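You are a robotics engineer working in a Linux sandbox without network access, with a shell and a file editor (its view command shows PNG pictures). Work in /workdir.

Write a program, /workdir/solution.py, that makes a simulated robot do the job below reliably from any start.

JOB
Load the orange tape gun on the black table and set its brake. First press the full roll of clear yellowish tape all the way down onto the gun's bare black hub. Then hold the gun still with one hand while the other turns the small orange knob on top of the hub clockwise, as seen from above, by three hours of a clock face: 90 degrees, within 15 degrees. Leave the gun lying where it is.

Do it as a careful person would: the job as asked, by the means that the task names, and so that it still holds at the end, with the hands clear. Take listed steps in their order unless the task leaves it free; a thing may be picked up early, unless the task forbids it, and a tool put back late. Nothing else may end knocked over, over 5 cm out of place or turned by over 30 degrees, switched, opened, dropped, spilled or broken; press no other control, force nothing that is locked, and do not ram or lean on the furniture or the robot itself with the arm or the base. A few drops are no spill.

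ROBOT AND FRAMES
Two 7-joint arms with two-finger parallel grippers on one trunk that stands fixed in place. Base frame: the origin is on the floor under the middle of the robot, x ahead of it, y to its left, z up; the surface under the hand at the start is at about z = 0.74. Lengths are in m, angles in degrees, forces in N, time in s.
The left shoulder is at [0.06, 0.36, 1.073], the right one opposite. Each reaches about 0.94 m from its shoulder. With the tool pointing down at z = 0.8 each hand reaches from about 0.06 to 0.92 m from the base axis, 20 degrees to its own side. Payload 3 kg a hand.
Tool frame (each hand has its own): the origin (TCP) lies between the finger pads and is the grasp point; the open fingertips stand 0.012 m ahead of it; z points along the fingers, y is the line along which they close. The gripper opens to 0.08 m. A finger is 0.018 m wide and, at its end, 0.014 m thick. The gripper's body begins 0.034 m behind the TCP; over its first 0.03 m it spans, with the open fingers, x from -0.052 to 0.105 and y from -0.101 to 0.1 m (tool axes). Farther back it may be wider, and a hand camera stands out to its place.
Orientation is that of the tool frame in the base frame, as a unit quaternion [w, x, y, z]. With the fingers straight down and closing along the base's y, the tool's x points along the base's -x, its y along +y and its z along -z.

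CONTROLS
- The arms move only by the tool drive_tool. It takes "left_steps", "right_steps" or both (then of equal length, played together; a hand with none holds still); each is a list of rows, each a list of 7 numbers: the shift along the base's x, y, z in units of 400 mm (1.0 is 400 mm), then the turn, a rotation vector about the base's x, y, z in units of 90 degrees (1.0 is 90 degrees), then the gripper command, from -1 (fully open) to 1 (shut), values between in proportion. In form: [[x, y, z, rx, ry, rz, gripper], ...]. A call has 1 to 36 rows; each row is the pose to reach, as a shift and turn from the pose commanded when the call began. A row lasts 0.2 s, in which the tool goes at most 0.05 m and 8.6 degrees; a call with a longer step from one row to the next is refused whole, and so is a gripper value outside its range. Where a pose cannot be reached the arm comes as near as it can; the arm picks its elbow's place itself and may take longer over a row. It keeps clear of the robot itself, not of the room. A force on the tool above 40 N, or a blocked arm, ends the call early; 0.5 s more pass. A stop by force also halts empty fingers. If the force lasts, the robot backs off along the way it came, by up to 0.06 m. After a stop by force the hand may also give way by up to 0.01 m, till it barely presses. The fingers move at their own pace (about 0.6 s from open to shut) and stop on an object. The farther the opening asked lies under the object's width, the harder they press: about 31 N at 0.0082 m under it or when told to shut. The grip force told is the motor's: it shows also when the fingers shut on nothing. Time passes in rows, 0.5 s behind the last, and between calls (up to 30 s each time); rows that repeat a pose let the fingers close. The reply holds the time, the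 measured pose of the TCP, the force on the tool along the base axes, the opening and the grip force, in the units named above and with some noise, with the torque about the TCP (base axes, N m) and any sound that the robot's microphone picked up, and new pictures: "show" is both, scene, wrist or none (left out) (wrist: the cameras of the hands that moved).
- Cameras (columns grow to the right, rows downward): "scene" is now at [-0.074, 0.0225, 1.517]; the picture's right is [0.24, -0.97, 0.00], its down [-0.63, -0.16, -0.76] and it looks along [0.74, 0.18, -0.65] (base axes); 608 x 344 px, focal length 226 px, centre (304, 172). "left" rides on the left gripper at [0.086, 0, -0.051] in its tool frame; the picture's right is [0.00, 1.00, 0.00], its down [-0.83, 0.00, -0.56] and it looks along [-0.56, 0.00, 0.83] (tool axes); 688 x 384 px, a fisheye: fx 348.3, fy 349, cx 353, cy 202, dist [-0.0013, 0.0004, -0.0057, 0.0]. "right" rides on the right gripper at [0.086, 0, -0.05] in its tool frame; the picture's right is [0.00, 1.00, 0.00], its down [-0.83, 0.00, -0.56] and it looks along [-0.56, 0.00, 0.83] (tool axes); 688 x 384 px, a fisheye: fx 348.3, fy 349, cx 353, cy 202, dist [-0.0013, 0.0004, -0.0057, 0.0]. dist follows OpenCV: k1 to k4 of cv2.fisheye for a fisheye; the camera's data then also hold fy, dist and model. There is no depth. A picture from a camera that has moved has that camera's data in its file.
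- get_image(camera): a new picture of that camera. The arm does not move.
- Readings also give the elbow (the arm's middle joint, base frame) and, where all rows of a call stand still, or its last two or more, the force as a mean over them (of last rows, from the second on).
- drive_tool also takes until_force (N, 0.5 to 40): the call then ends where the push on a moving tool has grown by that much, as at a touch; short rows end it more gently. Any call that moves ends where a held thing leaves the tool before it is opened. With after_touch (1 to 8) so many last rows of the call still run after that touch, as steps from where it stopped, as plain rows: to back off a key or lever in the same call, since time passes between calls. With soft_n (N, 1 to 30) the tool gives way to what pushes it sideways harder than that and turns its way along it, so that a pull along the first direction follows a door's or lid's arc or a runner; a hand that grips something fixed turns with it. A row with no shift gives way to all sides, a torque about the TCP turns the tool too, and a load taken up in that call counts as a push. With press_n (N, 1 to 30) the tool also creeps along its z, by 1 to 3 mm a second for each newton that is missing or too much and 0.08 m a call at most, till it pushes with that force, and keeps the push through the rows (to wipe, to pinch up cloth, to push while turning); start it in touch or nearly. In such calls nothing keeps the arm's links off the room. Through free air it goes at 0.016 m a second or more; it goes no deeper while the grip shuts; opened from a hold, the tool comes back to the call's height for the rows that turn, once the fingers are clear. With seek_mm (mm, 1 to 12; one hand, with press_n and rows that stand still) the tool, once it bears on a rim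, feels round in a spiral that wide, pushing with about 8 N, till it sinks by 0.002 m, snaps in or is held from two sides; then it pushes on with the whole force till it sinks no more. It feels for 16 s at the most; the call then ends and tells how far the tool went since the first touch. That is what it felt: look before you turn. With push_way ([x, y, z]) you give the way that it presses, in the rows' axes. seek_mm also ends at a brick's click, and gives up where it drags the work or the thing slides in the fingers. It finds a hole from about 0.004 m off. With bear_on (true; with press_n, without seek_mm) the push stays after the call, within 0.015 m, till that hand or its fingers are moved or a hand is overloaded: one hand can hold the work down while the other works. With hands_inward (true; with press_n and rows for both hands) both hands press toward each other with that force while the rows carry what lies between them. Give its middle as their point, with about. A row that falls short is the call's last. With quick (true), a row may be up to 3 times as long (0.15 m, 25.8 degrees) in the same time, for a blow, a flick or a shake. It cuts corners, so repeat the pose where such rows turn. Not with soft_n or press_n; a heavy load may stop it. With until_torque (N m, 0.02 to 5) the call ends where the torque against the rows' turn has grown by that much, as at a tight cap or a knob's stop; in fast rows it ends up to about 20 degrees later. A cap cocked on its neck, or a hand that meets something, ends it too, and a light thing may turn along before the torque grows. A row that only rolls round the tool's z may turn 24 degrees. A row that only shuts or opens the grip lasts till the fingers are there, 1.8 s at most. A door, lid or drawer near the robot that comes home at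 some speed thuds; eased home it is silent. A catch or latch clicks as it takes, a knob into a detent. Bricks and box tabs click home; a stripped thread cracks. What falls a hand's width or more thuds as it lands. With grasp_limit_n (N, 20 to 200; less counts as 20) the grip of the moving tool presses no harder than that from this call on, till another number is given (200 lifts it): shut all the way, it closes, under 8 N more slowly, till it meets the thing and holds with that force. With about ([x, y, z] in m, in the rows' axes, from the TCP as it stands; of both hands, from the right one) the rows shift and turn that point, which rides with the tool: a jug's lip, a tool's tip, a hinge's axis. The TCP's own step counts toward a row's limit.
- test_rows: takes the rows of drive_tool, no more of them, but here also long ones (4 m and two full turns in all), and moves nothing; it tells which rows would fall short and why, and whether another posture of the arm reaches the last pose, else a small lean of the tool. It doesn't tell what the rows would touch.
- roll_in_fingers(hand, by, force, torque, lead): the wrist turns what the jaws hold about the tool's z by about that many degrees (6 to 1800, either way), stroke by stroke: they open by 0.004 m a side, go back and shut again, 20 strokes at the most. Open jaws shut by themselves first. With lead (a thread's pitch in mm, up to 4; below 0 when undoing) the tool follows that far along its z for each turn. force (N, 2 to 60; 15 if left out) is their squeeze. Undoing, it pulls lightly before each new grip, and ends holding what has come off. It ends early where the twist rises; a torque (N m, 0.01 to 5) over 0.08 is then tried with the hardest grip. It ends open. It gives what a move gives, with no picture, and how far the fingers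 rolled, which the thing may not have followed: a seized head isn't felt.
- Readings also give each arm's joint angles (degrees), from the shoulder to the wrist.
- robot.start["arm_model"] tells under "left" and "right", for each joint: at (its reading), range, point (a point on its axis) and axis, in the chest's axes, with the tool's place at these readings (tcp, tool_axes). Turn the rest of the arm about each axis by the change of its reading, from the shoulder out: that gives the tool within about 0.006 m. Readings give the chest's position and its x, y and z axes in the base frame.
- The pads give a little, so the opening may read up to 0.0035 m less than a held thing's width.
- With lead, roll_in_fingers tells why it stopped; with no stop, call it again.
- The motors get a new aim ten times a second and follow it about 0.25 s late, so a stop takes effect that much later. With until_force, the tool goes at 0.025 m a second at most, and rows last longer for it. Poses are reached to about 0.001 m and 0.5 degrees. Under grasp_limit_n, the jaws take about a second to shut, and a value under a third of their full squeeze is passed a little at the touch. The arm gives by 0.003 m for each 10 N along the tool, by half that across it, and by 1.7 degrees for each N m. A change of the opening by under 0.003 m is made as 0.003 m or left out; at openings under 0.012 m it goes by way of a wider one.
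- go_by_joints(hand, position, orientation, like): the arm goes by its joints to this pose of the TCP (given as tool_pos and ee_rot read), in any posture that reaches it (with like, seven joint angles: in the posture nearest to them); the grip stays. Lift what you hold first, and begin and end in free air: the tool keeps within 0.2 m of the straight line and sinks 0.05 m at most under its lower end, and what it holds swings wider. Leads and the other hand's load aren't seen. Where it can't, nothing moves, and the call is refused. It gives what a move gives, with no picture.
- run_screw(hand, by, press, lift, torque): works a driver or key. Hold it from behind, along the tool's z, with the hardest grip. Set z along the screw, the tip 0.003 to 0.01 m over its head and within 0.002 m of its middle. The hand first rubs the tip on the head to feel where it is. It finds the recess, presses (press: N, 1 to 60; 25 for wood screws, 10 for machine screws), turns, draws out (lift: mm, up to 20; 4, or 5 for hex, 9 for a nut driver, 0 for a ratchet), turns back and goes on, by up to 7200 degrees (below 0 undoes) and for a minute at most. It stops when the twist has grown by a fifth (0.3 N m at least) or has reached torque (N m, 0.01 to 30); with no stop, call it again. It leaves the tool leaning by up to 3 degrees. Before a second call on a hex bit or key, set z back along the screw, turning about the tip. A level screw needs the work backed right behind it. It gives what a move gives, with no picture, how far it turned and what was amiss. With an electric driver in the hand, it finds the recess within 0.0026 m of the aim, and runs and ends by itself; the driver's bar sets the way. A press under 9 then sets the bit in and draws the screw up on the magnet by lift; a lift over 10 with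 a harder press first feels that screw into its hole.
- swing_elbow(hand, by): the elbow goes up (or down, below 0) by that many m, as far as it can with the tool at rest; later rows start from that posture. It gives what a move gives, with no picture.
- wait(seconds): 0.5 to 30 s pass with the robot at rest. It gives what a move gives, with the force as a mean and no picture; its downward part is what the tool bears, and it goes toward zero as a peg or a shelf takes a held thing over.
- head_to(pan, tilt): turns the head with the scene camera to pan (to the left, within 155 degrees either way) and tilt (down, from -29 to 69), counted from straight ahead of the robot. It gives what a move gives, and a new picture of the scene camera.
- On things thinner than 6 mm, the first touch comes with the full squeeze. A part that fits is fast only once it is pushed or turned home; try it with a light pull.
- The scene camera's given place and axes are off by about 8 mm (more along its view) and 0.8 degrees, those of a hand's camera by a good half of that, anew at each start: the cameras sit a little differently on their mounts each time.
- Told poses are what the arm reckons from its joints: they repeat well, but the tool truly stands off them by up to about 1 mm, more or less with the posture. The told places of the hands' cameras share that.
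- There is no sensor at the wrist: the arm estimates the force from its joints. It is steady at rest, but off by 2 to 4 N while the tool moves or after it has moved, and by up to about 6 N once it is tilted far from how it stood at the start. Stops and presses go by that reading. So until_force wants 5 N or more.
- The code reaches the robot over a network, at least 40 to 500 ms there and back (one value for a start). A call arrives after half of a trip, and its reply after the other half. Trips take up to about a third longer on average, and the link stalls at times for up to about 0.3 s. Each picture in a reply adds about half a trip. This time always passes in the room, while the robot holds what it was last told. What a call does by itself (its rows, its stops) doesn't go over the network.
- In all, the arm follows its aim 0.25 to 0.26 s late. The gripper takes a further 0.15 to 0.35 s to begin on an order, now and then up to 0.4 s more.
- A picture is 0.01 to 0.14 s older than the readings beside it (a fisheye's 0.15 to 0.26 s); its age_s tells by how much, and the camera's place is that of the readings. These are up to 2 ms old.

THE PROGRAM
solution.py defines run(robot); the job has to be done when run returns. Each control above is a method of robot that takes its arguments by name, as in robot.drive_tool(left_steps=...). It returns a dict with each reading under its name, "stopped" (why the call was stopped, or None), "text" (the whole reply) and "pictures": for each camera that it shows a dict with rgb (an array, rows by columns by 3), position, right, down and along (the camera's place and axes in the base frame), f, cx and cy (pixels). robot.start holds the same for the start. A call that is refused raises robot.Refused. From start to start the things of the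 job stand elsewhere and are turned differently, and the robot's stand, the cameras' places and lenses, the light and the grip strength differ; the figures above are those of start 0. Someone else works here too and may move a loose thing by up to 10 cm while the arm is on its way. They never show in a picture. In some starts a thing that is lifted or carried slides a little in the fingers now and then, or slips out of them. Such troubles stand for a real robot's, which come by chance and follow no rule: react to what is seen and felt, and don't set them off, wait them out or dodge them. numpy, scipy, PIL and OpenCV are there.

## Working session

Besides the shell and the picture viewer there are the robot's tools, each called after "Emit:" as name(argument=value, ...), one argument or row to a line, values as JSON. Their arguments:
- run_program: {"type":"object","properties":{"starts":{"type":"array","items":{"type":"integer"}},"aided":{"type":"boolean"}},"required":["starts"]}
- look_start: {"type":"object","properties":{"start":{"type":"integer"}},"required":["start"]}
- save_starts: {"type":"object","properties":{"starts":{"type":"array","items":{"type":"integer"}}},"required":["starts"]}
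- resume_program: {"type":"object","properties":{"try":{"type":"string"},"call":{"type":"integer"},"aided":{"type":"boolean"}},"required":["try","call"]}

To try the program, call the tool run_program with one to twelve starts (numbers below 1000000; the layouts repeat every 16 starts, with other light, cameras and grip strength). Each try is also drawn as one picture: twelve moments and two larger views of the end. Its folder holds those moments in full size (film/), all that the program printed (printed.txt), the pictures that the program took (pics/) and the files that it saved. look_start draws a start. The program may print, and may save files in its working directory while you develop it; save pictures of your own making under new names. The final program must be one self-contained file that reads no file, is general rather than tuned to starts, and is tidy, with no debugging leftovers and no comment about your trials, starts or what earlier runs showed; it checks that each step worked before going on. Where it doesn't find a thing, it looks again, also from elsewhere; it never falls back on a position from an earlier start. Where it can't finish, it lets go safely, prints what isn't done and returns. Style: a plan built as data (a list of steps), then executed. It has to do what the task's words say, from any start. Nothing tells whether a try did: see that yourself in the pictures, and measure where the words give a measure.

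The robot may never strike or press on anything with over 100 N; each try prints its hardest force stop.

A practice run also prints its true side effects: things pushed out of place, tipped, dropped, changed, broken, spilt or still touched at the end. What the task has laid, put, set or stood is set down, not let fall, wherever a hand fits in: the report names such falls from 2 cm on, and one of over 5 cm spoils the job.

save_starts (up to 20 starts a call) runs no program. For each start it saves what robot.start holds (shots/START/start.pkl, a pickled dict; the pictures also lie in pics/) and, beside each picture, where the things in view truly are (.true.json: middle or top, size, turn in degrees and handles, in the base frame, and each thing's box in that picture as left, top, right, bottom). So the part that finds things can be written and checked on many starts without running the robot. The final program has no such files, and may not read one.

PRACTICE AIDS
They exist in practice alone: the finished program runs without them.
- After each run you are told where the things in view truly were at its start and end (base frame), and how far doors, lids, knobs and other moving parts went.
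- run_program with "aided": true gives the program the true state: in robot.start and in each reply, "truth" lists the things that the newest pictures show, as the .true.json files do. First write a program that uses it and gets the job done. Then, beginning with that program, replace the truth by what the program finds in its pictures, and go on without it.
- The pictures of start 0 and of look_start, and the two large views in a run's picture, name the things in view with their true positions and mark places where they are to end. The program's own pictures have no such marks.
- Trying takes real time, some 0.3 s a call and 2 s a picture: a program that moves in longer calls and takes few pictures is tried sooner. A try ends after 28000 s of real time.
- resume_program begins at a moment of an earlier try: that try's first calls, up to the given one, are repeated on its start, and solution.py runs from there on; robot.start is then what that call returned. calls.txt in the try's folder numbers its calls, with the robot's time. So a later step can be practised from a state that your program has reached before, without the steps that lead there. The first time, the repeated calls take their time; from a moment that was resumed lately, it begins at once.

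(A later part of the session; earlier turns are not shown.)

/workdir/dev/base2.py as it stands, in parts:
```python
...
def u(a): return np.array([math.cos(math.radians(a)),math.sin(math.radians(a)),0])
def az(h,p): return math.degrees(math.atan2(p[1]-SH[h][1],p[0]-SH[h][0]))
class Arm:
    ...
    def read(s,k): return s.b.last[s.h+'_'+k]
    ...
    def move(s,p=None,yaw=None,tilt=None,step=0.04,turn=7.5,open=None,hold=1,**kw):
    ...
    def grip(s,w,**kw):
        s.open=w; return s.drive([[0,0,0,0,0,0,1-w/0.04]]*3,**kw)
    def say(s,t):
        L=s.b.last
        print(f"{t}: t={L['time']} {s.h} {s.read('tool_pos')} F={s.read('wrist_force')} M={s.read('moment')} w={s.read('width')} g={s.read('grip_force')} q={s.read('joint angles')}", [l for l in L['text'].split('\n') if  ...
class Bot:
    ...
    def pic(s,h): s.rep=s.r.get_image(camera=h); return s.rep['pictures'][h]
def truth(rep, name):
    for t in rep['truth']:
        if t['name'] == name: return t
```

View /workdir/dev/a.png

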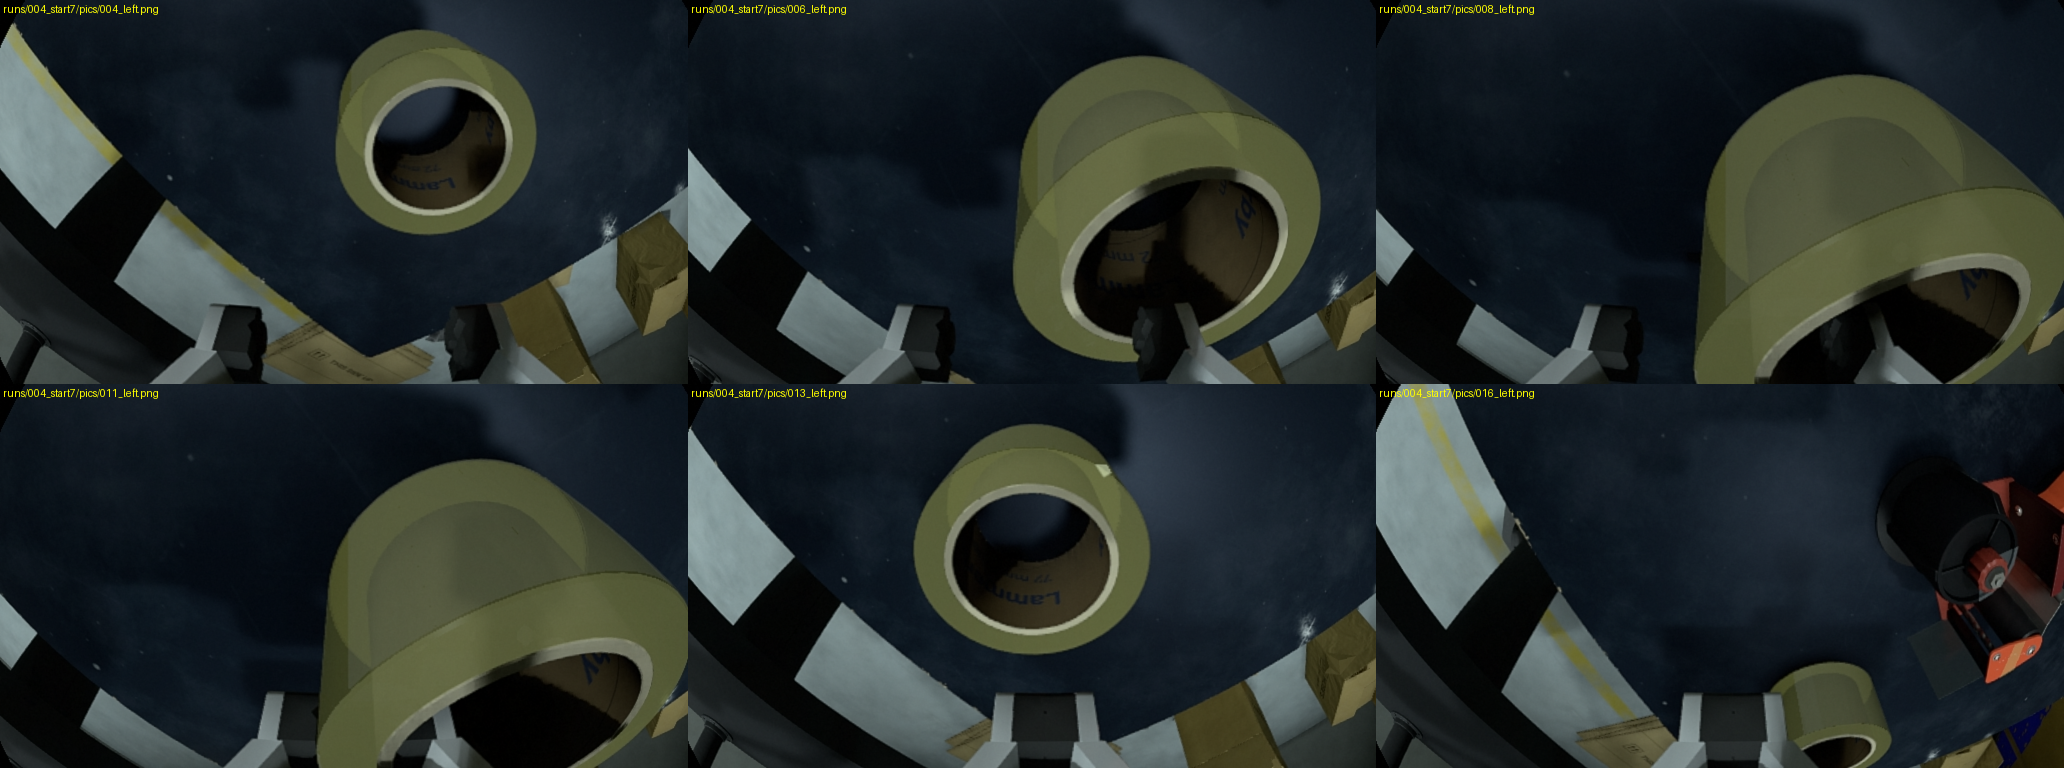

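```bash
cd /workdir; cat dev/base2.py > solution.py; cat >> solution.py <<'E'
def run(robot):
    b=Bot(robot); L,R=b.L,b.R
    Z=np.array([0,0,1.0])
    roll=np.array(truth(robot.start,'clear tape roll')['centre'])*[1,1,0]
    R.move([0.42,-0.48,1.1])
    a=az('left',roll); g=roll-0.048*u(a)
    def T():
        b.pic('left'); t=truth(b.rep,'clear tape roll'); print('    ',t['centre'],t['tilt'],t['foot_top_z']); return np.array(t['centre'])*[1,1,0]
    for d in [0.020,0.028,0.036]:
        L.move(g+0.9*Z,a-90,open=0.055); g=T()-0.048*u(a)
        z0=0.812-d+0.012
        L.move(g+0.84*Z); L.move(g+z0*Z,until_force=8); L.grip(0); print('depth',d,L.read('width'),L.read('grip_force'))
        for dz in [0.005,0.015,0.04]:
            r=L.move(g+(z0+dz)*Z,step=0.005,hold=3); print(dz,L.read('width'),L.read('wrist_force'),L.read('moment')); T()
            if r['stopped']: break
        if not r['stopped']:
            b.last=robot.wait(seconds=4); T()
            L.move(g+z0*Z,until_force=8)
        L.grip(0.04); L.move(L.pos*[1,1,0]+0.9*Z)
E
```

```text
(no output)
```

Emit:
run_program(
  starts=[7,1],
  aided=true,
)

```text
start 7: the program ran to its end; ended at 84 s after 49 calls; force stops 0; side effects: none; picture: runs/005_start7/film.png
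truly, at the start (base frame, m): clear tape roll middle [0.674, -0.091, 0.776], turned -81.0 degrees; orange tape gun hub top [0.747, 0.122, 0.746], turned -90.0 degrees; orange tape gun middle [0.837, 0.084, 0.782], turned -90.0 degrees; orange gun brake knob middle [0.747, 0.122, 0.823], turned to 0.0 degrees (shut 0.0, open 180.0); clear tape end middle [0.662, -0.035, 0.776], turned to 0.0 degrees (shut 0.0, open 140.0); eighth clear tape length middle [0.684, -0.034, 0.776], turned to 0.0 degrees (shut 0.0, open 140.0); seventh clear tape length middle [0.704, -0.042, 0.776], turned to 0.0 degrees (shut 0.0, open 140.0); orange gun wiper middle [0.746, 0.004, 0.782], turned to 0.0 degrees (shut -20.0, open 50.0); orange gun hub spring middle [0.765, 0.153, 0.778], slid to -0.0 (shut 0.0, open 0.004); orange gun roller middle [0.811, 0.024, 0.782], turned to -0.0 degrees (shut 0.0, open 360.0); orange gun hub middle [0.747, 0.121, 0.777], turned to -0.0 degrees (shut 0.0, open 360.0)
truly, at the end (base frame, m): clear tape roll middle [0.671, -0.093, 0.776], turned -85.0 degrees; orange tape gun hub top [0.747, 0.122, 0.746], turned -90.0 degrees; orange tape gun middle [0.837, 0.084, 0.782], turned -90.0 degrees; orange gun brake knob middle [0.747, 0.122, 0.823], turned to 0.0 degrees (shut 0.0, open 180.0); clear tape end middle [0.664, -0.036, 0.776], turned to 0.0 degrees (shut 0.0, open 140.0); eighth clear tape length middle [0.685, -0.037, 0.776], turned to -0.0 degrees (shut 0.0, open 140.0); seventh clear tape length middle [0.705, -0.046, 0.776], turned to -0.0 degrees (shut 0.0, open 140.0); sixth clear tape length middle [0.719, -0.061, 0.776], turned to -0.0 degrees (shut 0.0, open 140.0); orange gun wiper middle [0.746, 0.004, 0.782], turned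 to 0.0 degrees (shut -20.0, open 50.0); orange gun roller middle [0.811, 0.024, 0.782], turned to -0.0 degrees (shut 0.0, open 360.0); orange gun hub middle [0.747, 0.121, 0.777], turned to -0.0 degrees (shut 0.0, open 360.0); orange gun tape guide middle [0.838, 0.042, 0.786], turned to -0.2 degrees (shut 0.0, open 38.0)
truly, parts that move: orange gun brake knob turns from 0 (shut) to 180 (open) degrees: 0 at the start, 0 to 0 on the way, 0 at the end; clear tape end turns from 0 (shut) to 140 (open) degrees: 0 at the start, 0 to 0 on the way, 0 at the end; eighth clear tape length turns from 0 (shut) to 140 (open) degrees: 0 at the start, 0 to 0 on the way, -0 at the end; seventh clear tape length turns from 0 (shut) to 140 (open) degrees: 0 at the start, 0 to 0 on the way, -0 at the end; orange gun wiper turns from -20 (shut) to 50 (open) degrees: 0 at the start, 0 to 0 on the way, 0 at the end; orange gun hub spring slides from 0 (shut) to 4 (open) mm: -0 at the start, -0 to -0 on the way, -0 at the end; orange gun roller turns from 0 (shut) to 360 (open) degrees: -0 at the start, -0 to -0 on the way, -0 at the end; orange gun hub turns from 0 (shut) to 360 (open) degrees: -0 at the start, -0 to -0 on the way, -0 at the end
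     [0.674, -0.091, 0.776] 0 [0.74, 0.812]
depth 0.02 0.0206 30.0
0.005 0.0206 [0.6, -0.1, -4.0] [0.08, 0.04, -0.01]
     [0.673, -0.091, 0.78] 0 [0.743, 0.816]
0.015 0.0206 [0.4, -0.4, -5.7] [0.15, 0.22, -0.11]
     [0.674, -0.091, 0.792] 1 [0.756, 0.829]
0.04 0.0206 [0.1, -1.0, -5.3] [0.18, 0.17, -0.16]
     [0.674, -0.091, 0.816] 0 [0.78, 0.852]
     [0.674, -0.091, 0.816] 0 [0.78, 0.853]
stopped: stopped in row 1 (left hand): the force on the tool changed by as much as was asked; the commanded pose now lies on the row's line, as far along as the tool got
     [0.673, -0.091, 0.776] 0 [0.74, 0.812]
depth 0.028 0.0206 30.1
0.005 0.0206 [0.8, -0.9, -3.4] [0.18, 0.28, -0.18]
     [0.672, -0.092, 0.78] 0 [0.744, 0.817]
0.015 0.0206 [0.3, -0.9, -6.0] [0.13, 0.21, -0.11]
     [0.673, -0.091, 0.792] 0 [0.756, 0.829]
0.04 0.0206 [-0.3, -0.9, -6.3] [0.18, 0.17, -0.12]
     [0.672, -0.091, 0.816] 0 [0.78, 0.852]
     [0.672, -0.091, 0.816] 0 [0.78, 0.852]
     [0.672, -0.092, 0.776] 0 [0.74, 0.812]
depth 0.036 0.0205 29.8
0.005 0.0205 [-0.3, -1.9, -5.3] [0.29, 0.15, -0.1]
     [0.671, -0.092, 0.779] 1 [0.741, 0.816]
0.015 0.0205 [2.2, -2.3, -4.0] [0.4, 0.46, -0.04]
     [0.671, -0.093, 0.792] 0 [0.756, 0.828]
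0.04 0.0205 [1.4, -0.3, -6.8] [0.04, 0.27, -0.1]
     [0.671, -0.093, 0.816] 0 [0.779, 0.852]
     [0.671, -0.093, 0.816] 0 [0.779, 0.852]
stopped: stopped in row 3 (left hand): the force on the tool changed by as much as was asked; the commanded pose now lies on the row's line, as far along as the tool got

start 1: the program ran to its end; ended at 74 s after 49 calls; force stops 0; side effects: none; picture: runs/005_start1/film.png
truly, at the start (base frame, m): clear tape roll middle [0.547, -0.162, 0.776], turned 98.0 degrees; orange tape gun hub top [0.597, 0.072, 0.746], turned -90.0 degrees; orange tape gun middle [0.687, 0.034, 0.782], turned -90.0 degrees; orange gun brake knob middle [0.597, 0.072, 0.823], turned to 0.0 degrees (shut 0.0, open 180.0); third clear tape length middle [0.497, -0.135, 0.776], turned to 0.0 degrees (shut 0.0, open 140.0); second clear tape length middle [0.51, -0.118, 0.776], turned to -0.0 degrees (shut 0.0, open 140.0); first clear tape length middle [0.529, -0.108, 0.776], turned to -0.0 degrees (shut 0.0, open 140.0); orange gun wiper middle [0.596, -0.047, 0.782], turned to 0.0 degrees (shut -20.0, open 50.0); orange gun roller middle [0.661, -0.026, 0.782], turned to -0.0 degrees (shut 0.0, open 360.0); orange gun hub spring middle [0.615, 0.103, 0.778], slid to -0.0 (shut 0.0, open 0.004); orange gun tape guide middle [0.688, -0.008, 0.786], turned to -0.2 degrees (shut 0.0, open 38.0); orange gun hub middle [0.597, 0.071, 0.777], turned to -0.0 degrees (shut 0.0, open 360.0)
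truly, at the end (base frame, m): clear tape roll middle [0.547, -0.165, 0.776], turned 96.0 degrees; orange tape gun hub top [0.597, 0.072, 0.746], turned -90.0 degrees; orange tape gun middle [0.687, 0.034, 0.782], turned -90.0 degrees; orange gun brake knob middle [0.597, 0.072, 0.823], turned to 0.0 degrees (shut 0.0, open 180.0); second clear tape length middle [0.511, -0.12, 0.776], turned to -0.0 degrees (shut 0.0, open 140.0); first clear tape length middle [0.53, -0.11, 0.776], turned to -0.0 degrees (shut 0.0, open 140.0); fifth clear tape length middle [0.491, -0.178, 0.776], turned to 0.0 degrees (shut 0.0, open 140.0); sixth clear tape length middle [0.5, -0.198, 0.776], turned to 0.0 degrees (shut 0.0, open 140.0); seventh clear tape length middle [0.515, -0.213, 0.776], turned to 0.0 degrees (shut 0.0, open 140.0); eighth clear tape length middle [0.535, -0.221, 0.776], turned to 0.0 degrees (shut 0.0, open 140.0); clear tape end middle [0.556, -0.221, 0.776], turned to 0.0 degrees (shut 0.0, open 140.0); orange gun wiper middle [0.596, -0.047, 0.782], turned to 0.0 degrees (shut -20.0, open 50.0); orange gun roller middle [0.661, -0.026, 0.782], turned to -0.0 degrees (shut 0.0, open 360.0); orange gun tape guide middle [0.688, -0.008, 0.786], turned to -0.2 degrees (shut 0.0, open 38.0); orange gun hub middle [0.597, 0.071, 0.777], turned to -0.0 degrees (shut 0.0, open 360.0)
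truly, parts that move: orange gun brake knob turns from 0 (shut) to 180 (open) degrees: 0 at the start, 0 to 0 on the way, 0 at the end; third clear tape length turns from 0 (shut) to 140 (open) degrees: 0 at the start, 0 to 0 on the way, 0 at the end; second clear tape length turns from 0 (shut) to 140 (open) degrees: -0 at the start, -0 to -0 on the way, -0 at the end; first clear tape length turns from 0 (shut) to 140 (open) degrees: -0 at the start, -0.1 to -0 on the way, -0 at the end; orange gun wiper turns from -20 (shut) to 50 (open) degrees: 0 at the start, 0 to 0 on the way, 0 at the end; orange gun roller turns from 0 (shut) to 360 (open) degrees: -0 at the start, -0 to -0 on the way, -0 at the end; orange gun hub spring slides from 0 (shut) to 4 (open) mm: -0 at the start, -0 to -0 on the way, -0 at the end; orange gun tape guide turns from 0 (shut) to 38 (open) degrees: -0.2 at the start, -0.2 to -0.2 on the way, -0.2 at the end
     [0.547, -0.162, 0.776] 0 [0.74, 0.812]
depth 0.02 0.0205 24.8
0.005 0.0205 [-2.1, 1.4, -4.8] [0.0, -0.18, 0.13]
     [0.546, -0.162, 0.78] 0 [0.744, 0.817]
0.015 0.0205 [-0.5, 1.0, -3.3] [0.07, 0.05, 0.01]
     [0.546, -0.163, 0.792] 0 [0.756, 0.829]
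0.04 0.0205 [-0.4, -0.8, -4.8] [0.36, 0.19, -0.06]
     [0.547, -0.162, 0.817] 0 [0.781, 0.853]
     [0.547, -0.162, 0.817] 0 [0.781, 0.853]
     [0.547, -0.163, 0.776] 0 [0.74, 0.812]
depth 0.028 0.0205 25.1
0.005 0.0205 [-2.1, -1.3, -4.0] [0.17, -0.11, 0.0]
     [0.546, -0.163, 0.78] 1 [0.743, 0.817]
0.015 0.0205 [-0.9, -2.0, -3.9] [0.45, 0.12, 0.0]
     [0.546, -0.163, 0.792] 0 [0.755, 0.828]
0.04 0.0205 [-0.3, -0.5, -4.8] [0.19, -0.12, -0.07]
     [0.546, -0.164, 0.816] 0 [0.78, 0.852]
     [0.546, -0.164, 0.816] 0 [0.78, 0.852]
     [0.547, -0.164, 0.776] 0 [0.74, 0.812]
depth 0.036 0.0205 25.0
0.005 0.0205 [-0.2, 0.4, -3.7] [0.18, 0.26, 0.08]
     [0.546, -0.165, 0.779] 1 [0.743, 0.816]
0.015 0.0205 [-1.3, -0.8, -4.1] [0.15, -0.12, -0.04]
     [0.546, -0.164, 0.792] 0 [0.756, 0.829]
0.04 0.0205 [-2.4, -0.5, -3.7] [0.34, -0.24, 0.0]
     [0.546, -0.164, 0.816] 0 [0.779, 0.852]
     [0.546, -0.164, 0.816] 0 [0.78, 0.852]
```

```bash
cd /workdir; ls runs/004_start7/film; cat dev/base2.py > solution.py; cat >> solution.py <<'E'
def run(robot):
    b=Bot(robot); L,R=b.L,b.R
    Z=np.array([0,0,1.0])
    roll=np.array(truth(robot.start,'clear tape roll')['centre'])*[1,1,0]
    R.move([0.42,-0.48,1.1])
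    a=az('left',roll); g=roll-0.048*u(a)
    def T():
        b.pic('left'); t=truth(b.rep,'clear tape roll'); print('    ',t['centre'],t['tilt'],t['yaw'],t['foot_top_z']); return np.array(t['centre'])*[1,1,0]
    for d in [0.022,0.022]:
        L.move(g+0.9*Z,a-90,open=0.055); g=T()-0.048*u(a)
        z0=0.812-d+0.012
        L.move(g+0.84*Z); L.move(g+z0*Z,until_force=8); L.grip(0); print('depth',d,L.read('width'),L.read('grip_force'))
        for dz,dy in [(0.04,0),(0.07,0),(0.10,0),(0.10,0.05),(0.10,0.12),(0.10,0)]:
            r=L.move(g+[0,dy,z0+dz],step=0.02,hold=2); print(r['time'],dz,dy,L.pos,L.read('width'),L.read('wrist_force')); T()
            if r['stopped']: break
        if not r['stopped']:
            L.move(g+(z0+0.02)*Z); L.move(g+z0*Z,until_force=8)
        L.grip(0.04); L.move(L.pos*[1,1,0]+0.9*Z)
E
```

```text
00_0s.png
01_7s.png
02_12s.png
03_12s.png
04_20s.png
05_26s.png
06_32s.png
07_38s.png
08_44s.png
09_44s.png
10_50s.png
11_54s.png
```

View /workdir/runs/004_start7/film.png

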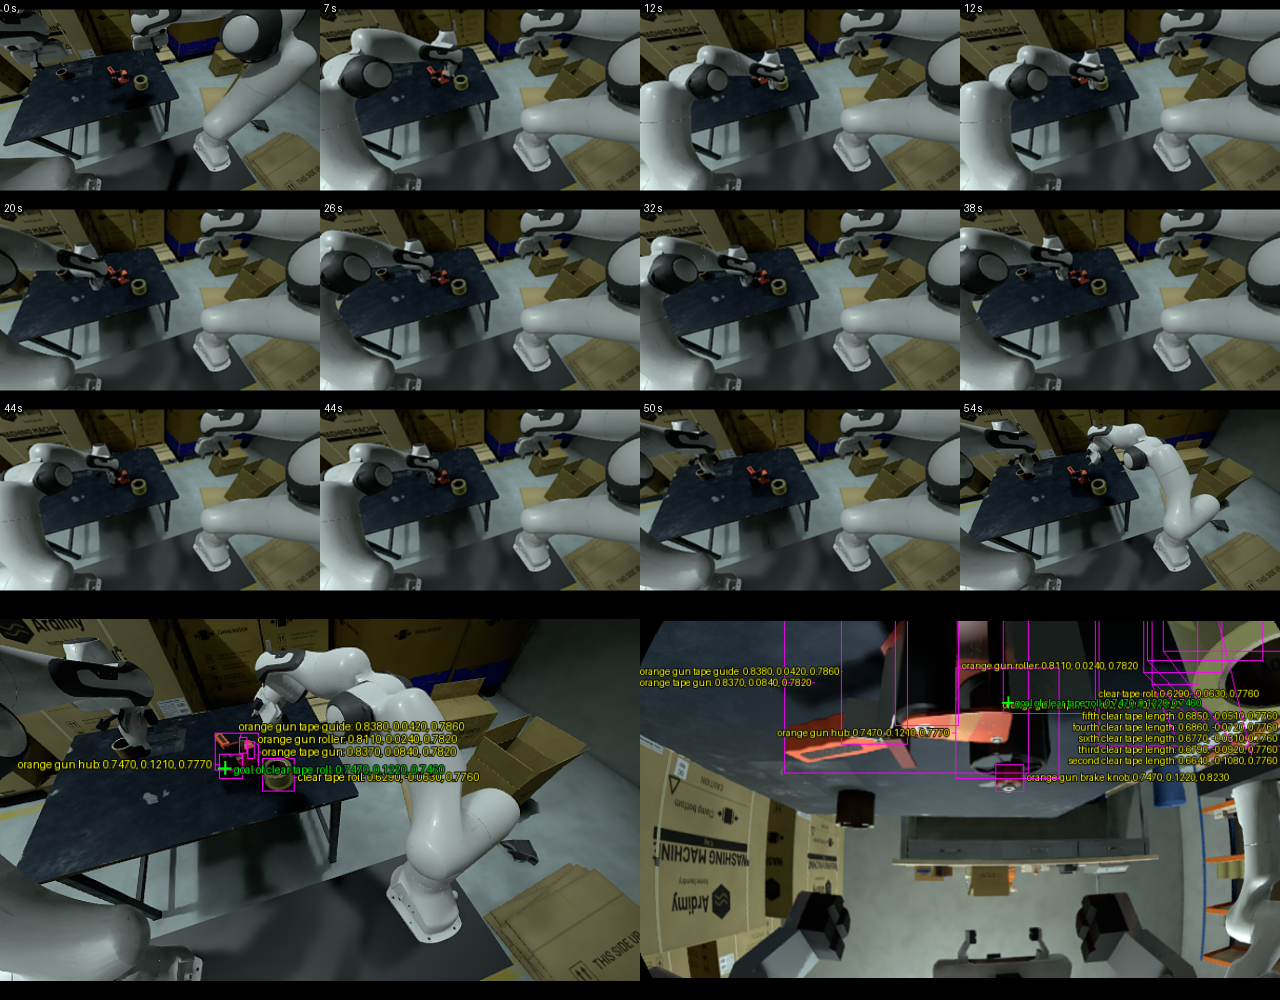

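Emit:
run_program(
  starts=[7,1,9],
  aided=true,
)

```text
start 7: the program ran to its end; ended at 61 s after 43 calls; force stops 0; side effects: none; picture: runs/006_start7/film.png
truly, at the start (base frame, m): clear tape roll middle [0.674, -0.091, 0.776], turned -81.0 degrees; orange tape gun hub top [0.747, 0.122, 0.746], turned -90.0 degrees; orange tape gun middle [0.837, 0.084, 0.782], turned -90.0 degrees; orange gun brake knob middle [0.747, 0.122, 0.823], turned to 0.0 degrees (shut 0.0, open 180.0); clear tape end middle [0.662, -0.035, 0.776], turned to 0.0 degrees (shut 0.0, open 140.0); eighth clear tape length middle [0.684, -0.034, 0.776], turned to 0.0 degrees (shut 0.0, open 140.0); seventh clear tape length middle [0.704, -0.042, 0.776], turned to 0.0 degrees (shut 0.0, open 140.0); orange gun wiper middle [0.746, 0.004, 0.782], turned to 0.0 degrees (shut -20.0, open 50.0); orange gun hub spring middle [0.765, 0.153, 0.778], slid to -0.0 (shut 0.0, open 0.004); orange gun roller middle [0.811, 0.024, 0.782], turned to -0.0 degrees (shut 0.0, open 360.0); orange gun hub middle [0.747, 0.121, 0.777], turned to -0.0 degrees (shut 0.0, open 360.0)
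truly, at the end (base frame, m): clear tape roll middle [0.673, -0.091, 0.776], turned -81.0 degrees; orange tape gun hub top [0.747, 0.122, 0.746], turned -90.0 degrees; orange tape gun middle [0.837, 0.084, 0.782], turned -90.0 degrees; orange gun brake knob middle [0.747, 0.122, 0.823], turned to 0.0 degrees (shut 0.0, open 180.0); clear tape end middle [0.661, -0.035, 0.776], turned to -0.0 degrees (shut 0.0, open 140.0); eighth clear tape length middle [0.683, -0.034, 0.776], turned to -0.0 degrees (shut 0.0, open 140.0); seventh clear tape length middle [0.703, -0.042, 0.776], turned to 0.0 degrees (shut 0.0, open 140.0); sixth clear tape length middle [0.719, -0.056, 0.776], turned to 0.0 degrees (shut 0.0, open 140.0); orange gun wiper middle [0.746, 0.004, 0.782], turned to 0.0 degrees (shut -20.0, open 50.0); orange gun roller middle [0.811, 0.024, 0.782], turned to -0.0 degrees (shut 0.0, open 360.0); orange gun hub middle [0.747, 0.121, 0.777], turned to -0.0 degrees (shut 0.0, open 360.0); orange gun tape guide middle [0.838, 0.042, 0.786], turned to -0.2 degrees (shut 0.0, open 38.0)
truly, parts that move: orange gun brake knob turns from 0 (shut) to 180 (open) degrees: 0 at the start, 0 to 0 on the way, 0 at the end; clear tape end turns from 0 (shut) to 140 (open) degrees: 0 at the start, 0 to 0 on the way, -0 at the end; eighth clear tape length turns from 0 (shut) to 140 (open) degrees: 0 at the start, 0 to 0 on the way, -0 at the end; seventh clear tape length turns from 0 (shut) to 140 (open) degrees: 0 at the start, 0 to 0 on the way, 0 at the end; orange gun wiper turns from -20 (shut) to 50 (open) degrees: 0 at the start, 0 to 0 on the way, 0 at the end; orange gun hub spring slides from 0 (shut) to 4 (open) mm: -0 at the start, -0 to -0 on the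 way, -0 at the end; orange gun roller turns from 0 (shut) to 360 (open) degrees: -0 at the start, -0 to -0 on the way, -0 at the end; orange gun hub turns from 0 (shut) to 360 (open) degrees: -0 at the start, -0 to -0 on the way, -0 at the end
     [0.674, -0.091, 0.776] 0 -81.0 [0.74, 0.812]
depth 0.022 0.0206 29.6
15.0 0.04 0 [ 0.635  -0.063   0.8419] 0.0206 [-0.9, -1.3, -6.0]
     [0.673, -0.092, 0.815] 0 -81.0 [0.779, 0.852]
17.1 0.07 0 [ 0.6355 -0.0621  0.8722] 0.0206 [-0.8, -0.4, -2.8]
     [0.674, -0.091, 0.846] 0 -81.0 [0.809, 0.883]
19.0 0.1 0 [ 0.6348 -0.0626  0.9018] 0.0206 [1.0, 0.5, -4.5]
     [0.673, -0.091, 0.876] 0 -81.0 [0.839, 0.912]
21.2 0.1 0.05 [ 0.6356 -0.0128  0.9017] 0.0206 [-0.5, -2.4, -4.2]
     [0.674, -0.041, 0.871] 1 -80.0 [0.834, 0.908]
23.5 0.1 0.12 [0.635  0.0577 0.9019] 0.0206 [0.9, -0.5, -3.0]
     [0.673, 0.029, 0.872] 0 -81.0 [0.835, 0.908]
26.4 0.1 0 [ 0.6357 -0.0633  0.9019] 0.0206 [-0.6, -1.2, -5.7]
     [0.673, -0.092, 0.872] 1 -81.0 [0.835, 0.908]
stopped: stopped in row 2 (left hand): the force on the tool changed by as much as was asked; the commanded pose now lies on the row's line, as far along as the tool got
     [0.674, -0.091, 0.776] 0 -81.0 [0.74, 0.812]
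depth 0.022 0.0206 29.7
42.4 0.04 0 [ 0.635  -0.0632  0.8417] 0.0206 [1.2, -1.4, -4.3]
     [0.673, -0.092, 0.815] 1 -81.0 [0.778, 0.852]
44.3 0.07 0 [ 0.6356 -0.0622  0.8719] 0.0206 [0.1, 0.6, -5.7]
     [0.674, -0.091, 0.846] 0 -81.0 [0.809, 0.882]
46.3 0.1 0 [ 0.6351 -0.0627  0.9018] 0.0206 [1.3, 0.1, -4.0]
     [0.673, -0.091, 0.875] 0 -81.0 [0.839, 0.912]
48.5 0.1 0.05 [ 0.6359 -0.0126  0.9023] 0.0206 [0.9, -3.4, -4.9]
     [0.674, -0.041, 0.876] 0 -81.0 [0.839, 0.912]
50.8 0.1 0.12 [0.6347 0.0571 0.9019] 0.0206 [1.9, -0.6, -4.3]
     [0.673, 0.028, 0.875] 0 -81.0 [0.839, 0.912]
53.6 0.1 0 [ 0.636  -0.0623  0.9019] 0.0206 [0.2, -0.3, -3.5]
     [0.674, -0.091, 0.876] 0 -81.0 [0.839, 0.912]

start 1: the program ran to its end; ended at 51 s after 43 calls; force stops 0; side effects: none; picture: runs/006_start1/film.png
truly, at the start (base frame, m): clear tape roll middle [0.547, -0.162, 0.776], turned 98.0 degrees; orange tape gun hub top [0.597, 0.072, 0.746], turned -90.0 degrees; orange tape gun middle [0.687, 0.034, 0.782], turned -90.0 degrees; orange gun brake knob middle [0.597, 0.072, 0.823], turned to 0.0 degrees (shut 0.0, open 180.0); third clear tape length middle [0.497, -0.135, 0.776], turned to 0.0 degrees (shut 0.0, open 140.0); second clear tape length middle [0.51, -0.118, 0.776], turned to -0.0 degrees (shut 0.0, open 140.0); first clear tape length middle [0.529, -0.108, 0.776], turned to -0.0 degrees (shut 0.0, open 140.0); orange gun wiper middle [0.596, -0.047, 0.782], turned to 0.0 degrees (shut -20.0, open 50.0); orange gun roller middle [0.661, -0.026, 0.782], turned to -0.0 degrees (shut 0.0, open 360.0); orange gun hub spring middle [0.615, 0.103, 0.778], slid to -0.0 (shut 0.0, open 0.004); orange gun tape guide middle [0.688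, -0.008, 0.786], turned to -0.2 degrees (shut 0.0, open 38.0); orange gun hub middle [0.597, 0.071, 0.777], turned to -0.0 degrees (shut 0.0, open 360.0)
truly, at the end (base frame, m): clear tape roll middle [0.547, -0.164, 0.776], turned 96.0 degrees; orange tape gun hub top [0.597, 0.072, 0.746], turned -90.0 degrees; orange tape gun middle [0.687, 0.034, 0.782], turned -90.0 degrees; orange gun brake knob middle [0.597, 0.072, 0.823], turned to 0.0 degrees (shut 0.0, open 180.0); second clear tape length middle [0.512, -0.119, 0.776], turned to -0.0 degrees (shut 0.0, open 140.0); first clear tape length middle [0.531, -0.109, 0.776], turned to -0.0 degrees (shut 0.0, open 140.0); fifth clear tape length middle [0.491, -0.176, 0.776], turned to 0.0 degrees (shut 0.0, open 140.0); sixth clear tape length middle [0.499, -0.196, 0.776], turned to 0.0 degrees (shut 0.0, open 140.0); seventh clear tape length middle [0.514, -0.211, 0.776], turned to 0.0 degrees (shut 0.0, open 140.0); eighth clear tape length middle [0.534, -0.22, 0.776], turned to 0.0 degrees (shut 0.0, open 140.0); clear tape end middle [0.555, -0.221, 0.776], turned to 0.0 degrees (shut 0.0, open 140.0); orange gun wiper middle [0.596, -0.047, 0.782], turned to 0.0 degrees (shut -20.0, open 50.0); orange gun roller middle [0.661, -0.026, 0.782], turned to -0.0 degrees (shut 0.0, open 360.0); orange gun tape guide middle [0.688, -0.008, 0.786], turned to -0.2 degrees (shut 0.0, open 38.0); orange gun hub middle [0.597, 0.071, 0.777], turned to -0.0 degrees (shut 0.0, open 360.0)
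truly, parts that move: orange gun brake knob turns from 0 (shut) to 180 (open) degrees: 0 at the start, 0 to 0 on the way, 0 at the end; third clear tape length turns from 0 (shut) to 140 (open) degrees: 0 at the start, 0 to 0 on the way, 0 at the end; second clear tape length turns from 0 (shut) to 140 (open) degrees: -0 at the start, -0 to -0 on the way, -0 at the end; first clear tape length turns from 0 (shut) to 140 (open) degrees: -0 at the start, -0.1 to -0 on the way, -0 at the end; orange gun wiper turns from -20 (shut) to 50 (open) degrees: 0 at the start, 0 to 0 on the way, 0 at the end; orange gun roller turns from 0 (shut) to 360 (open) degrees: -0 at the start, -0 to -0 on the way, -0 at the end; orange gun hub spring slides from 0 (shut) to 4 (open) mm: -0 at the start, -0 to -0 on the way, -0 at the end; orange gun tape guide turns from 0 (shut) to 38 (open) degrees: -0.2 at the start, -0.2 to -0.2 on the way, -0.2 at the end
     [0.547, -0.162, 0.776] 0 98.0 [0.74, 0.812]
depth 0.022 0.0205 24.5
13.9 0.04 0 [ 0.5147 -0.127   0.8418] 0.0205 [-0.7, -0.1, -4.7]
     [0.547, -0.162, 0.815] 0 97.0 [0.779, 0.851]
15.4 0.07 0 [ 0.5148 -0.1267  0.8718] 0.0205 [-1.3, 0.3, -2.8]
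     [0.547, -0.162, 0.845] 0 97.0 [0.809, 0.882]
16.9 0.1 0 [ 0.5141 -0.1268  0.9024] 0.0205 [-0.4, -0.3, -1.3]
     [0.546, -0.163, 0.876] 0 97.0 [0.839, 0.912]
18.6 0.1 0.05 [ 0.5139 -0.0771  0.9014] 0.0205 [-0.1, 0.2, -3.6]
     [0.546, -0.113, 0.875] 0 97.0 [0.839, 0.911]
20.5 0.1 0.12 [ 0.5145 -0.007   0.9022] 0.0205 [-1.6, 0.1, -2.8]
     [0.547, -0.043, 0.876] 0 97.0 [0.839, 0.912]
22.8 0.1 0 [ 0.5139 -0.1262  0.9018] 0.0205 [-1.1, 0.4, -3.1]
     [0.546, -0.162, 0.875] 0 96.0 [0.839, 0.912]
     [0.547, -0.163, 0.776] 0 96.0 [0.74, 0.812]
depth 0.022 0.0205 25.2
36.1 0.04 0 [ 0.5141 -0.1277  0.8426] 0.0205 [-1.6, -1.0, -5.2]
     [0.547, -0.163, 0.817] 0 96.0 [0.781, 0.853]
37.6 0.07 0 [ 0.515  -0.1286  0.8723] 0.0205 [-1.4, -1.1, -3.4]
     [0.547, -0.164, 0.847] 0 96.0 [0.811, 0.883]
39.1 0.1 0 [ 0.5141 -0.1277  0.9015] 0.0205 [-1.8, 0.5, -3.1]
     [0.546, -0.163, 0.876] 0 96.0 [0.839, 0.912]
40.8 0.1 0.05 [ 0.5137 -0.0782  0.9023] 0.0205 [-0.9, -1.0, -2.8]
     [0.546, -0.113, 0.877] 0 96.0 [0.84, 0.913]
42.7 0.1 0.12 [ 0.5147 -0.0078  0.902 ] 0.0205 [-0.7, -2.1, -3.1]
     [0.547, -0.043, 0.877] 0 96.0 [0.84, 0.913]
45.2 0.1 0 [ 0.5143 -0.1277  0.9014] 0.0205 [-2.5, 0.6, -2.5]
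     [0.546, -0.164, 0.876] 0 96.0 [0.84, 0.912]

start 9: the program ran to its end; ended at 57 s after 43 calls; force stops 0; side effects: none; picture: runs/006_start9/film.png
truly, at the start (base frame, m): clear tape roll middle [0.471, -0.171, 0.776], turned 134.0 degrees; orange tape gun hub top [0.597, 0.072, 0.746], turned -90.0 degrees; orange tape gun middle [0.687, 0.034, 0.782], turned -90.0 degrees; orange gun brake knob middle [0.597, 0.072, 0.823], turned to 0.0 degrees (shut 0.0, open 180.0); first clear tape length middle [0.424, -0.138, 0.776], turned to -0.0 degrees (shut 0.0, open 140.0); orange gun wiper middle [0.596, -0.047, 0.782], turned to 0.0 degrees (shut -20.0, open 50.0); orange gun roller middle [0.661, -0.026, 0.782], turned to -0.0 degrees (shut 0.0, open 360.0); orange gun hub spring middle [0.615, 0.103, 0.778], slid to -0.0 (shut 0.0, open 0.004); orange gun hub middle [0.597, 0.071, 0.777], turned to -0.0 degrees (shut 0.0, open 360.0); orange gun tape guide middle [0.688, -0.008, 0.786], turned to -0.2 degrees (shut 0.0, open 38.0)
truly, at the end (base frame, m): clear tape roll middle [0.471, -0.171, 0.776], turned 134.0 degrees; orange tape gun middle [0.687, 0.034, 0.782], turned -90.0 degrees; orange gun brake knob middle [0.597, 0.072, 0.823], turned to 0.0 degrees (shut 0.0, open 180.0); third clear tape length middle [0.414, -0.179, 0.776], turned to 0.0 degrees (shut 0.0, open 140.0); fourth clear tape length middle [0.421, -0.199, 0.776], turned to 0.0 degrees (shut 0.0, open 140.0); fifth clear tape length middle [0.434, -0.216, 0.776], turned to 0.0 degrees (shut 0.0, open 140.0); sixth clear tape length middle [0.453, -0.226, 0.776], turned to 0.0 degrees (shut 0.0, open 140.0); seventh clear tape length middle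 [0.474, -0.229, 0.776], turned to 0.0 degrees (shut 0.0, open 140.0); orange gun wiper middle [0.596, -0.047, 0.782], turned to 0.0 degrees (shut -20.0, open 50.0); orange gun roller middle [0.661, -0.026, 0.782], turned to -0.0 degrees (shut 0.0, open 360.0); orange gun hub middle [0.597, 0.071, 0.777], turned to -0.0 degrees (shut 0.0, open 360.0); orange gun tape guide middle [0.688, -0.008, 0.786], turned to -0.2 degrees (shut 0.0, open 38.0)
truly, parts that move: orange gun brake knob turns from 0 (shut) to 180 (open) degrees: 0 at the start, 0 to 0 on the way, 0 at the end; first clear tape length turns from 0 (shut) to 140 (open) degrees: -0 at the start, -0 to -0 on the way, -0 at the end; orange gun wiper turns from -20 (shut) to 50 (open) degrees: 0 at the start, 0 to 0 on the way, 0 at the end; orange gun roller turns from 0 (shut) to 360 (open) degrees: -0 at the start, -0 to -0 on the way, -0 at the end; orange gun hub spring slides from 0 (shut) to 4 (open) mm: -0 at the start, -0 to -0 on the way, -0 at the end; orange gun hub turns from 0 (shut) to 360 (open) degrees: -0 at the start, -0 to -0 on the way, -0 at the end; orange gun tape guide turns from 0 (shut) to 38 (open) degrees: -0.2 at the start, -0.2 to -0.2 on the way, -0.2 at the end; third clear tape length turns from 0 (shut) to 140 (open) degrees: 0 at the start, 0 to 0 on the way, 0 at the end
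     [0.471, -0.171, 0.776] 0 134.0 [0.74, 0.812]
depth 0.022 0.0205 22.1
14.5 0.04 0 [ 0.4413 -0.1327  0.8413] 0.0205 [0.0, 0.9, -2.4]
     [0.47, -0.17, 0.815] 0 134.0 [0.778, 0.852]
16.2 0.07 0 [ 0.4412 -0.133   0.8729] 0.0205 [-0.4, 0.9, -4.7]
     [0.47, -0.171, 0.847] 0 134.0 [0.81, 0.883]
18.0 0.1 0 [ 0.4422 -0.1331  0.9014] 0.0205 [-0.1, 1.2, -4.3]
     [0.471, -0.171, 0.875] 0 134.0 [0.839, 0.911]
19.9 0.1 0.05 [ 0.4411 -0.0835  0.9024] 0.0205 [-1.1, -0.8, -3.5]
     [0.47, -0.121, 0.876] 0 134.0 [0.839, 0.912]
22.1 0.1 0.12 [ 0.4418 -0.0131  0.9017] 0.0205 [-0.5, -0.4, -3.3]
     [0.471, -0.051, 0.875] 0 134.0 [0.839, 0.912]
24.6 0.1 0 [ 0.4419 -0.1328  0.9016] 0.0205 [-0.8, 1.2, -3.8]
     [0.471, -0.17, 0.876] 0 134.0 [0.839, 0.912]
     [0.472, -0.171, 0.776] 0 134.0 [0.74, 0.812]
depth 0.022 0.0205 22.5
39.8 0.04 0 [ 0.4426 -0.1328  0.8417] 0.0205 [-0.2, 0.6, -4.0]
     [0.472, -0.17, 0.814] 0 134.0 [0.778, 0.851]
41.6 0.07 0 [ 0.4427 -0.1334  0.872 ] 0.0205 [-0.3, 1.4, -5.4]
     [0.472, -0.171, 0.845] 0 134.0 [0.809, 0.881]
43.3 0.1 0 [ 0.4427 -0.1327  0.9019] 0.0205 [0.6, 0.7, -3.4]
     [0.472, -0.171, 0.875] 0 134.0 [0.839, 0.911]
45.3 0.1 0.05 [ 0.4428 -0.0832  0.9022] 0.0205 [-1.8, 0.2, -4.5]
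     [0.471, -0.121, 0.875] 0 133.0 [0.839, 0.912]
47.5 0.1 0.12 [ 0.4423 -0.0132  0.9019] 0.0205 [-0.3, -2.1, -3.0]
     [0.471, -0.051, 0.875] 0 133.0 [0.839, 0.911]
50.0 0.1 0 [ 0.4432 -0.132   0.9021] 0.0205 [0.6, 1.9, -3.8]
     [0.472, -0.17, 0.875] 0 134.0 [0.839, 0.911]
```

```bash
cd /workdir; cat dev/base2.py > solution.py; cat >> solution.py <<'E'
def run(robot):
    b=Bot(robot); L,R=b.L,b.R
    hub=np.array(truth(robot.start,'orange gun brake knob')['centre'])*[1,1,0]
    roll=np.array(truth(robot.start,'clear tape roll')['centre'])*[1,1,0]
    Z=np.array([0,0,1.0])
    def T(h='left'):
        b.pic(h); t=truth(b.rep,'clear tape roll'); k=truth(b.rep,'orange gun brake knob') or {}
        if t: print('    ',t['centre'],t['tilt'],t['foot_top_z'],k.get('centre'),k.get('now')); return np.array(t['centre'])*[1,1,0]
    R.move([0.42,-0.48,1.1])
    a=az('left',roll); g=roll-0.048*u(a)
    L.move(g+0.93*Z,a-90,open=0.055); g=T()-0.048*u(a)
    L.move(g+0.84*Z); L.move(g+0.800*Z,until_force=8); L.grip(0); T()
    L.move(g+0.91*Z,step=0.02,hold=3); T()
    a=az('left',hub); g=hub-0.048*u(a)
    L.move(g+0.91*Z-0.1*u(a),a-90,step=0.025); T()
    L.move(g+0.91*Z,step=0.025); L.move(g+0.905*Z); L.say('over'); T()
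    for z in [0.88,0.87,0.86,0.85,0.84,0.83]:
        r=L.move(g+z*Z,until_force=14,hold=2); L.say('in %.3f'%z)
        if r['stopped']: break
    T()
    L.grip(0.028); L.say('released'); T()
    L.move(L.pos*[1,1,0]+0.9*Z,step=0.015); L.move(hub+0.9*Z,-90,open=0.08); T()
    r=L.move(hub+0.825*Z,until_force=8); L.say('touch')
    r=L.move(hub+0.815*Z,until_force=18); L.say('press')
    r=L.move(hub+0.815*Z,until_force=10); L.say('press')
    L.move(hub+0.93*Z); L.say('up'); T()
    L.move(hub+[-0.03,0.2,1.0])
    R.move(hub+[0.047,-0.16,0.92],94,-45); R.say('hold hover'); T('right')
E
```

```text
(no output)
```

Emit:
run_program(
  starts=[1],
  aided=true,
)

```text
start 1: the program ran to its end; ended at 48 s after 34 calls; force stops 0; side effects: none; picture: runs/007_start1/film.png
truly, at the start (base frame, m): clear tape roll middle [0.547, -0.162, 0.776], turned 98.0 degrees; orange tape gun hub top [0.597, 0.072, 0.746], turned -90.0 degrees; orange tape gun middle [0.687, 0.034, 0.782], turned -90.0 degrees; orange gun brake knob middle [0.597, 0.072, 0.823], turned to 0.0 degrees (shut 0.0, open 180.0); third clear tape length middle [0.497, -0.135, 0.776], turned to 0.0 degrees (shut 0.0, open 140.0); second clear tape length middle [0.51, -0.118, 0.776], turned to -0.0 degrees (shut 0.0, open 140.0); first clear tape length middle [0.529, -0.108, 0.776], turned to -0.0 degrees (shut 0.0, open 140.0); orange gun wiper middle [0.596, -0.047, 0.782], turned to 0.0 degrees (shut -20.0, open 50.0); orange gun roller middle [0.661, -0.026, 0.782], turned to -0.0 degrees (shut 0.0, open 360.0); orange gun hub spring middle [0.615, 0.103, 0.778], slid to -0.0 (shut 0.0, open 0.004); orange gun tape guide middle [0.688, -0.008, 0.786], turned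 to -0.2 degrees (shut 0.0, open 38.0); orange gun hub middle [0.597, 0.071, 0.777], turned to -0.0 degrees (shut 0.0, open 360.0)
truly, at the end (base frame, m): clear tape roll middle [0.596, 0.07, 0.782], turned 119.0 degrees; orange tape gun middle [0.686, 0.033, 0.782], turned -89.0 degrees; orange gun brake knob middle [0.596, 0.07, 0.823], turned to 0.0 degrees (shut 0.0, open 180.0); orange gun wiper middle [0.596, -0.048, 0.782], turned to 0.0 degrees (shut -20.0, open 50.0); orange gun roller middle [0.661, -0.027, 0.782], turned to -0.0 degrees (shut 0.0, open 360.0); orange gun tape guide middle [0.688, -0.009, 0.786], turned to -0.2 degrees (shut 0.0, open 38.0); eighth clear tape length middle [0.606, 0.014, 0.782], turned to -0.0 degrees (shut 0.0, open 140.0); clear tape end middle [0.626, 0.021, 0.782], turned to -0.0 degrees (shut 0.0, open 140.0); seventh clear tape length middle [0.584, 0.014, 0.782], turned to -0.0 degrees (shut 0.0, open 140.0); sixth clear tape length middle [0.565, 0.022, 0.782], turned to 0.0 degrees (shut 0.0, open 140.0); fifth clear tape length middle [0.549, 0.037, 0.782], turned to 0.0 degrees (shut 0.0, open 140.0); orange gun hub middle [0.595, 0.069, 0.777], turned to 0.6 degrees (shut 0.0, open 360.0); orange gun hub spring middle [0.612, 0.099, 0.778], slid to 0.002 (shut 0.0, open 0.004); empty tape core middle [0.85, 0.5, 0.776], turned -90.0 degrees
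truly, parts that move: orange gun brake knob turns from 0 (shut) to 180 (open) degrees: 0 at the start, 0 to 0 on the way, 0 at the end; third clear tape length turns from 0 (shut) to 140 (open) degrees: 0 at the start, 0 to 0 on the way, 0 at the end; second clear tape length turns from 0 (shut) to 140 (open) degrees: -0 at the start, -0 to -0 on the way, -0 at the end; first clear tape length turns from 0 (shut) to 140 (open) degrees: -0 at the start, -0.1 to -0 on the way, -0 at the end; orange gun wiper turns from -20 (shut) to 50 (open) degrees: 0 at the start, 0 to 0 on the way, 0 at the end; orange gun roller turns from 0 (shut) to 360 (open) degrees: -0 at the start, -0 to -0 on the way, -0 at the end; orange gun hub spring slides from 0 (shut) to 4 (open) mm: -0 at the start, -0 to 2.4 on the way, 2 at the end; orange gun tape guide turns from 0 (shut) to 38 (open) degrees: -0.2 at the start, -0.2 to -0.2 on the way, -0.2 at the end
0.7, 1.2, 0.2] M=[-0.02, -0.27, 0.15] w=0.0205 g=25.4 q=[9.2, 24.8, 18.5, 124.3, -14.2, 33.3, -79.9] []
in 0.830: t=29.9 left [0.5543, 0.0947, 0.8303] F=[-2.0, -1.2, 2.1] M=[0.21, -0.3, 0.16] w=0.0205 g=25.3 q=[9.3, 26.0, 18.1, 124.6, -14.9, 31.3, -80.0] []
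     [0.596, 0.071, 0.806] 0 [0.77, 0.843] [0.596, 0.071, 0.823] 0.0
released: t=31.4 left [0.5544, 0.0949, 0.8297] F=[-1.9, 0.0, 2.3] M=[0.12, -0.3, 0.06] w=0.0285 g=0.1 q=[9.2, 26.0, 18.1, 124.5, -14.9, 31.3, -80.0] []
     [0.595, 0.071, 0.782] 0 [0.746, 0.818] [0.595, 0.07, 0.823] 0.0
     [0.595, 0.071, 0.782] 0 [0.746, 0.818] [0.595, 0.07, 0.823] 0.0
stopped: stopped in row 3 (left hand): the force on the tool changed by as much as was asked; the commanded pose now lies on the row's line, as far along as the tool got
touch: t=38.8 left [0.5975, 0.0719, 0.831] F=[-2.4, -1.3, 2.3] M=[0.15, -0.28, 0.15] w=0.08 g=0.1 q=[14.1, 31.6, 14.2, 113.7, -12.8, 36.3, -53.0] ["stopped in row 3 (left hand): the force on the tool changed by as much as was asked; the commanded pose now lies on the row's line, as far along as the tool got"]
stopped: stopped in row 1 (left hand): the force on the tool changed by as much as was asked; the commanded pose now lies on the row's line, as far along as the tool got
press: t=40.0 left [0.5976, 0.0715, 0.831] F=[-2.7, -0.3, 3.1] M=[0.08, -0.4, 0.08] w=0.08 g=0.1 q=[14.1, 31.6, 14.3, 113.6, -12.8, 36.3, -53.0] ["stopped in row 1 (left hand): the force on the tool changed by as much as was asked; the commanded pose now lies on the row's line, as far along as the tool got"]
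stopped: stopped in row 1 (left hand): the force on the tool changed by as much as was asked; the commanded pose now lies on the row's line, as far along as the tool got
press: t=41.0 left [0.5977, 0.0716, 0.831] F=[-1.7, 0.2, 2.5] M=[0.11, -0.24, 0.05] w=0.08 g=0.0 q=[14.1, 31.6, 14.3, 113.6, -12.8, 36.3, -53.0] ["stopped in row 1 (left hand): the force on the tool changed by as much as was asked; the commanded pose now lies on the row's line, as far along as the tool got"]
up: t=42.4 left [0.5962, 0.0724, 0.9301] F=[-0.9, -0.5, -0.6] M=[0.11, -0.25, -0.12] w=0.08 g=0.0 q=[11.6, 20.9, 17.5, 113.5, -8.6, 46.9, -56.3] []
     [0.596, 0.07, 0.782] 0 [0.746, 0.818] [0.596, 0.07, 0.823] 0.0
hold hover: t=48.3 right [0.6438, -0.0881, 0.9197] F=[0.2, 0.4, -0.6] M=[-0.05, -0.15, 0.15] w=0.08 g=0.1 q=[33.2, 27.7, -19.0, 109.6, 69.0, 57.7, -124.0] []
     [0.596, 0.07, 0.782] 0 [0.746, 0.818] [0.596, 0.07, 0.823] 0.0
```

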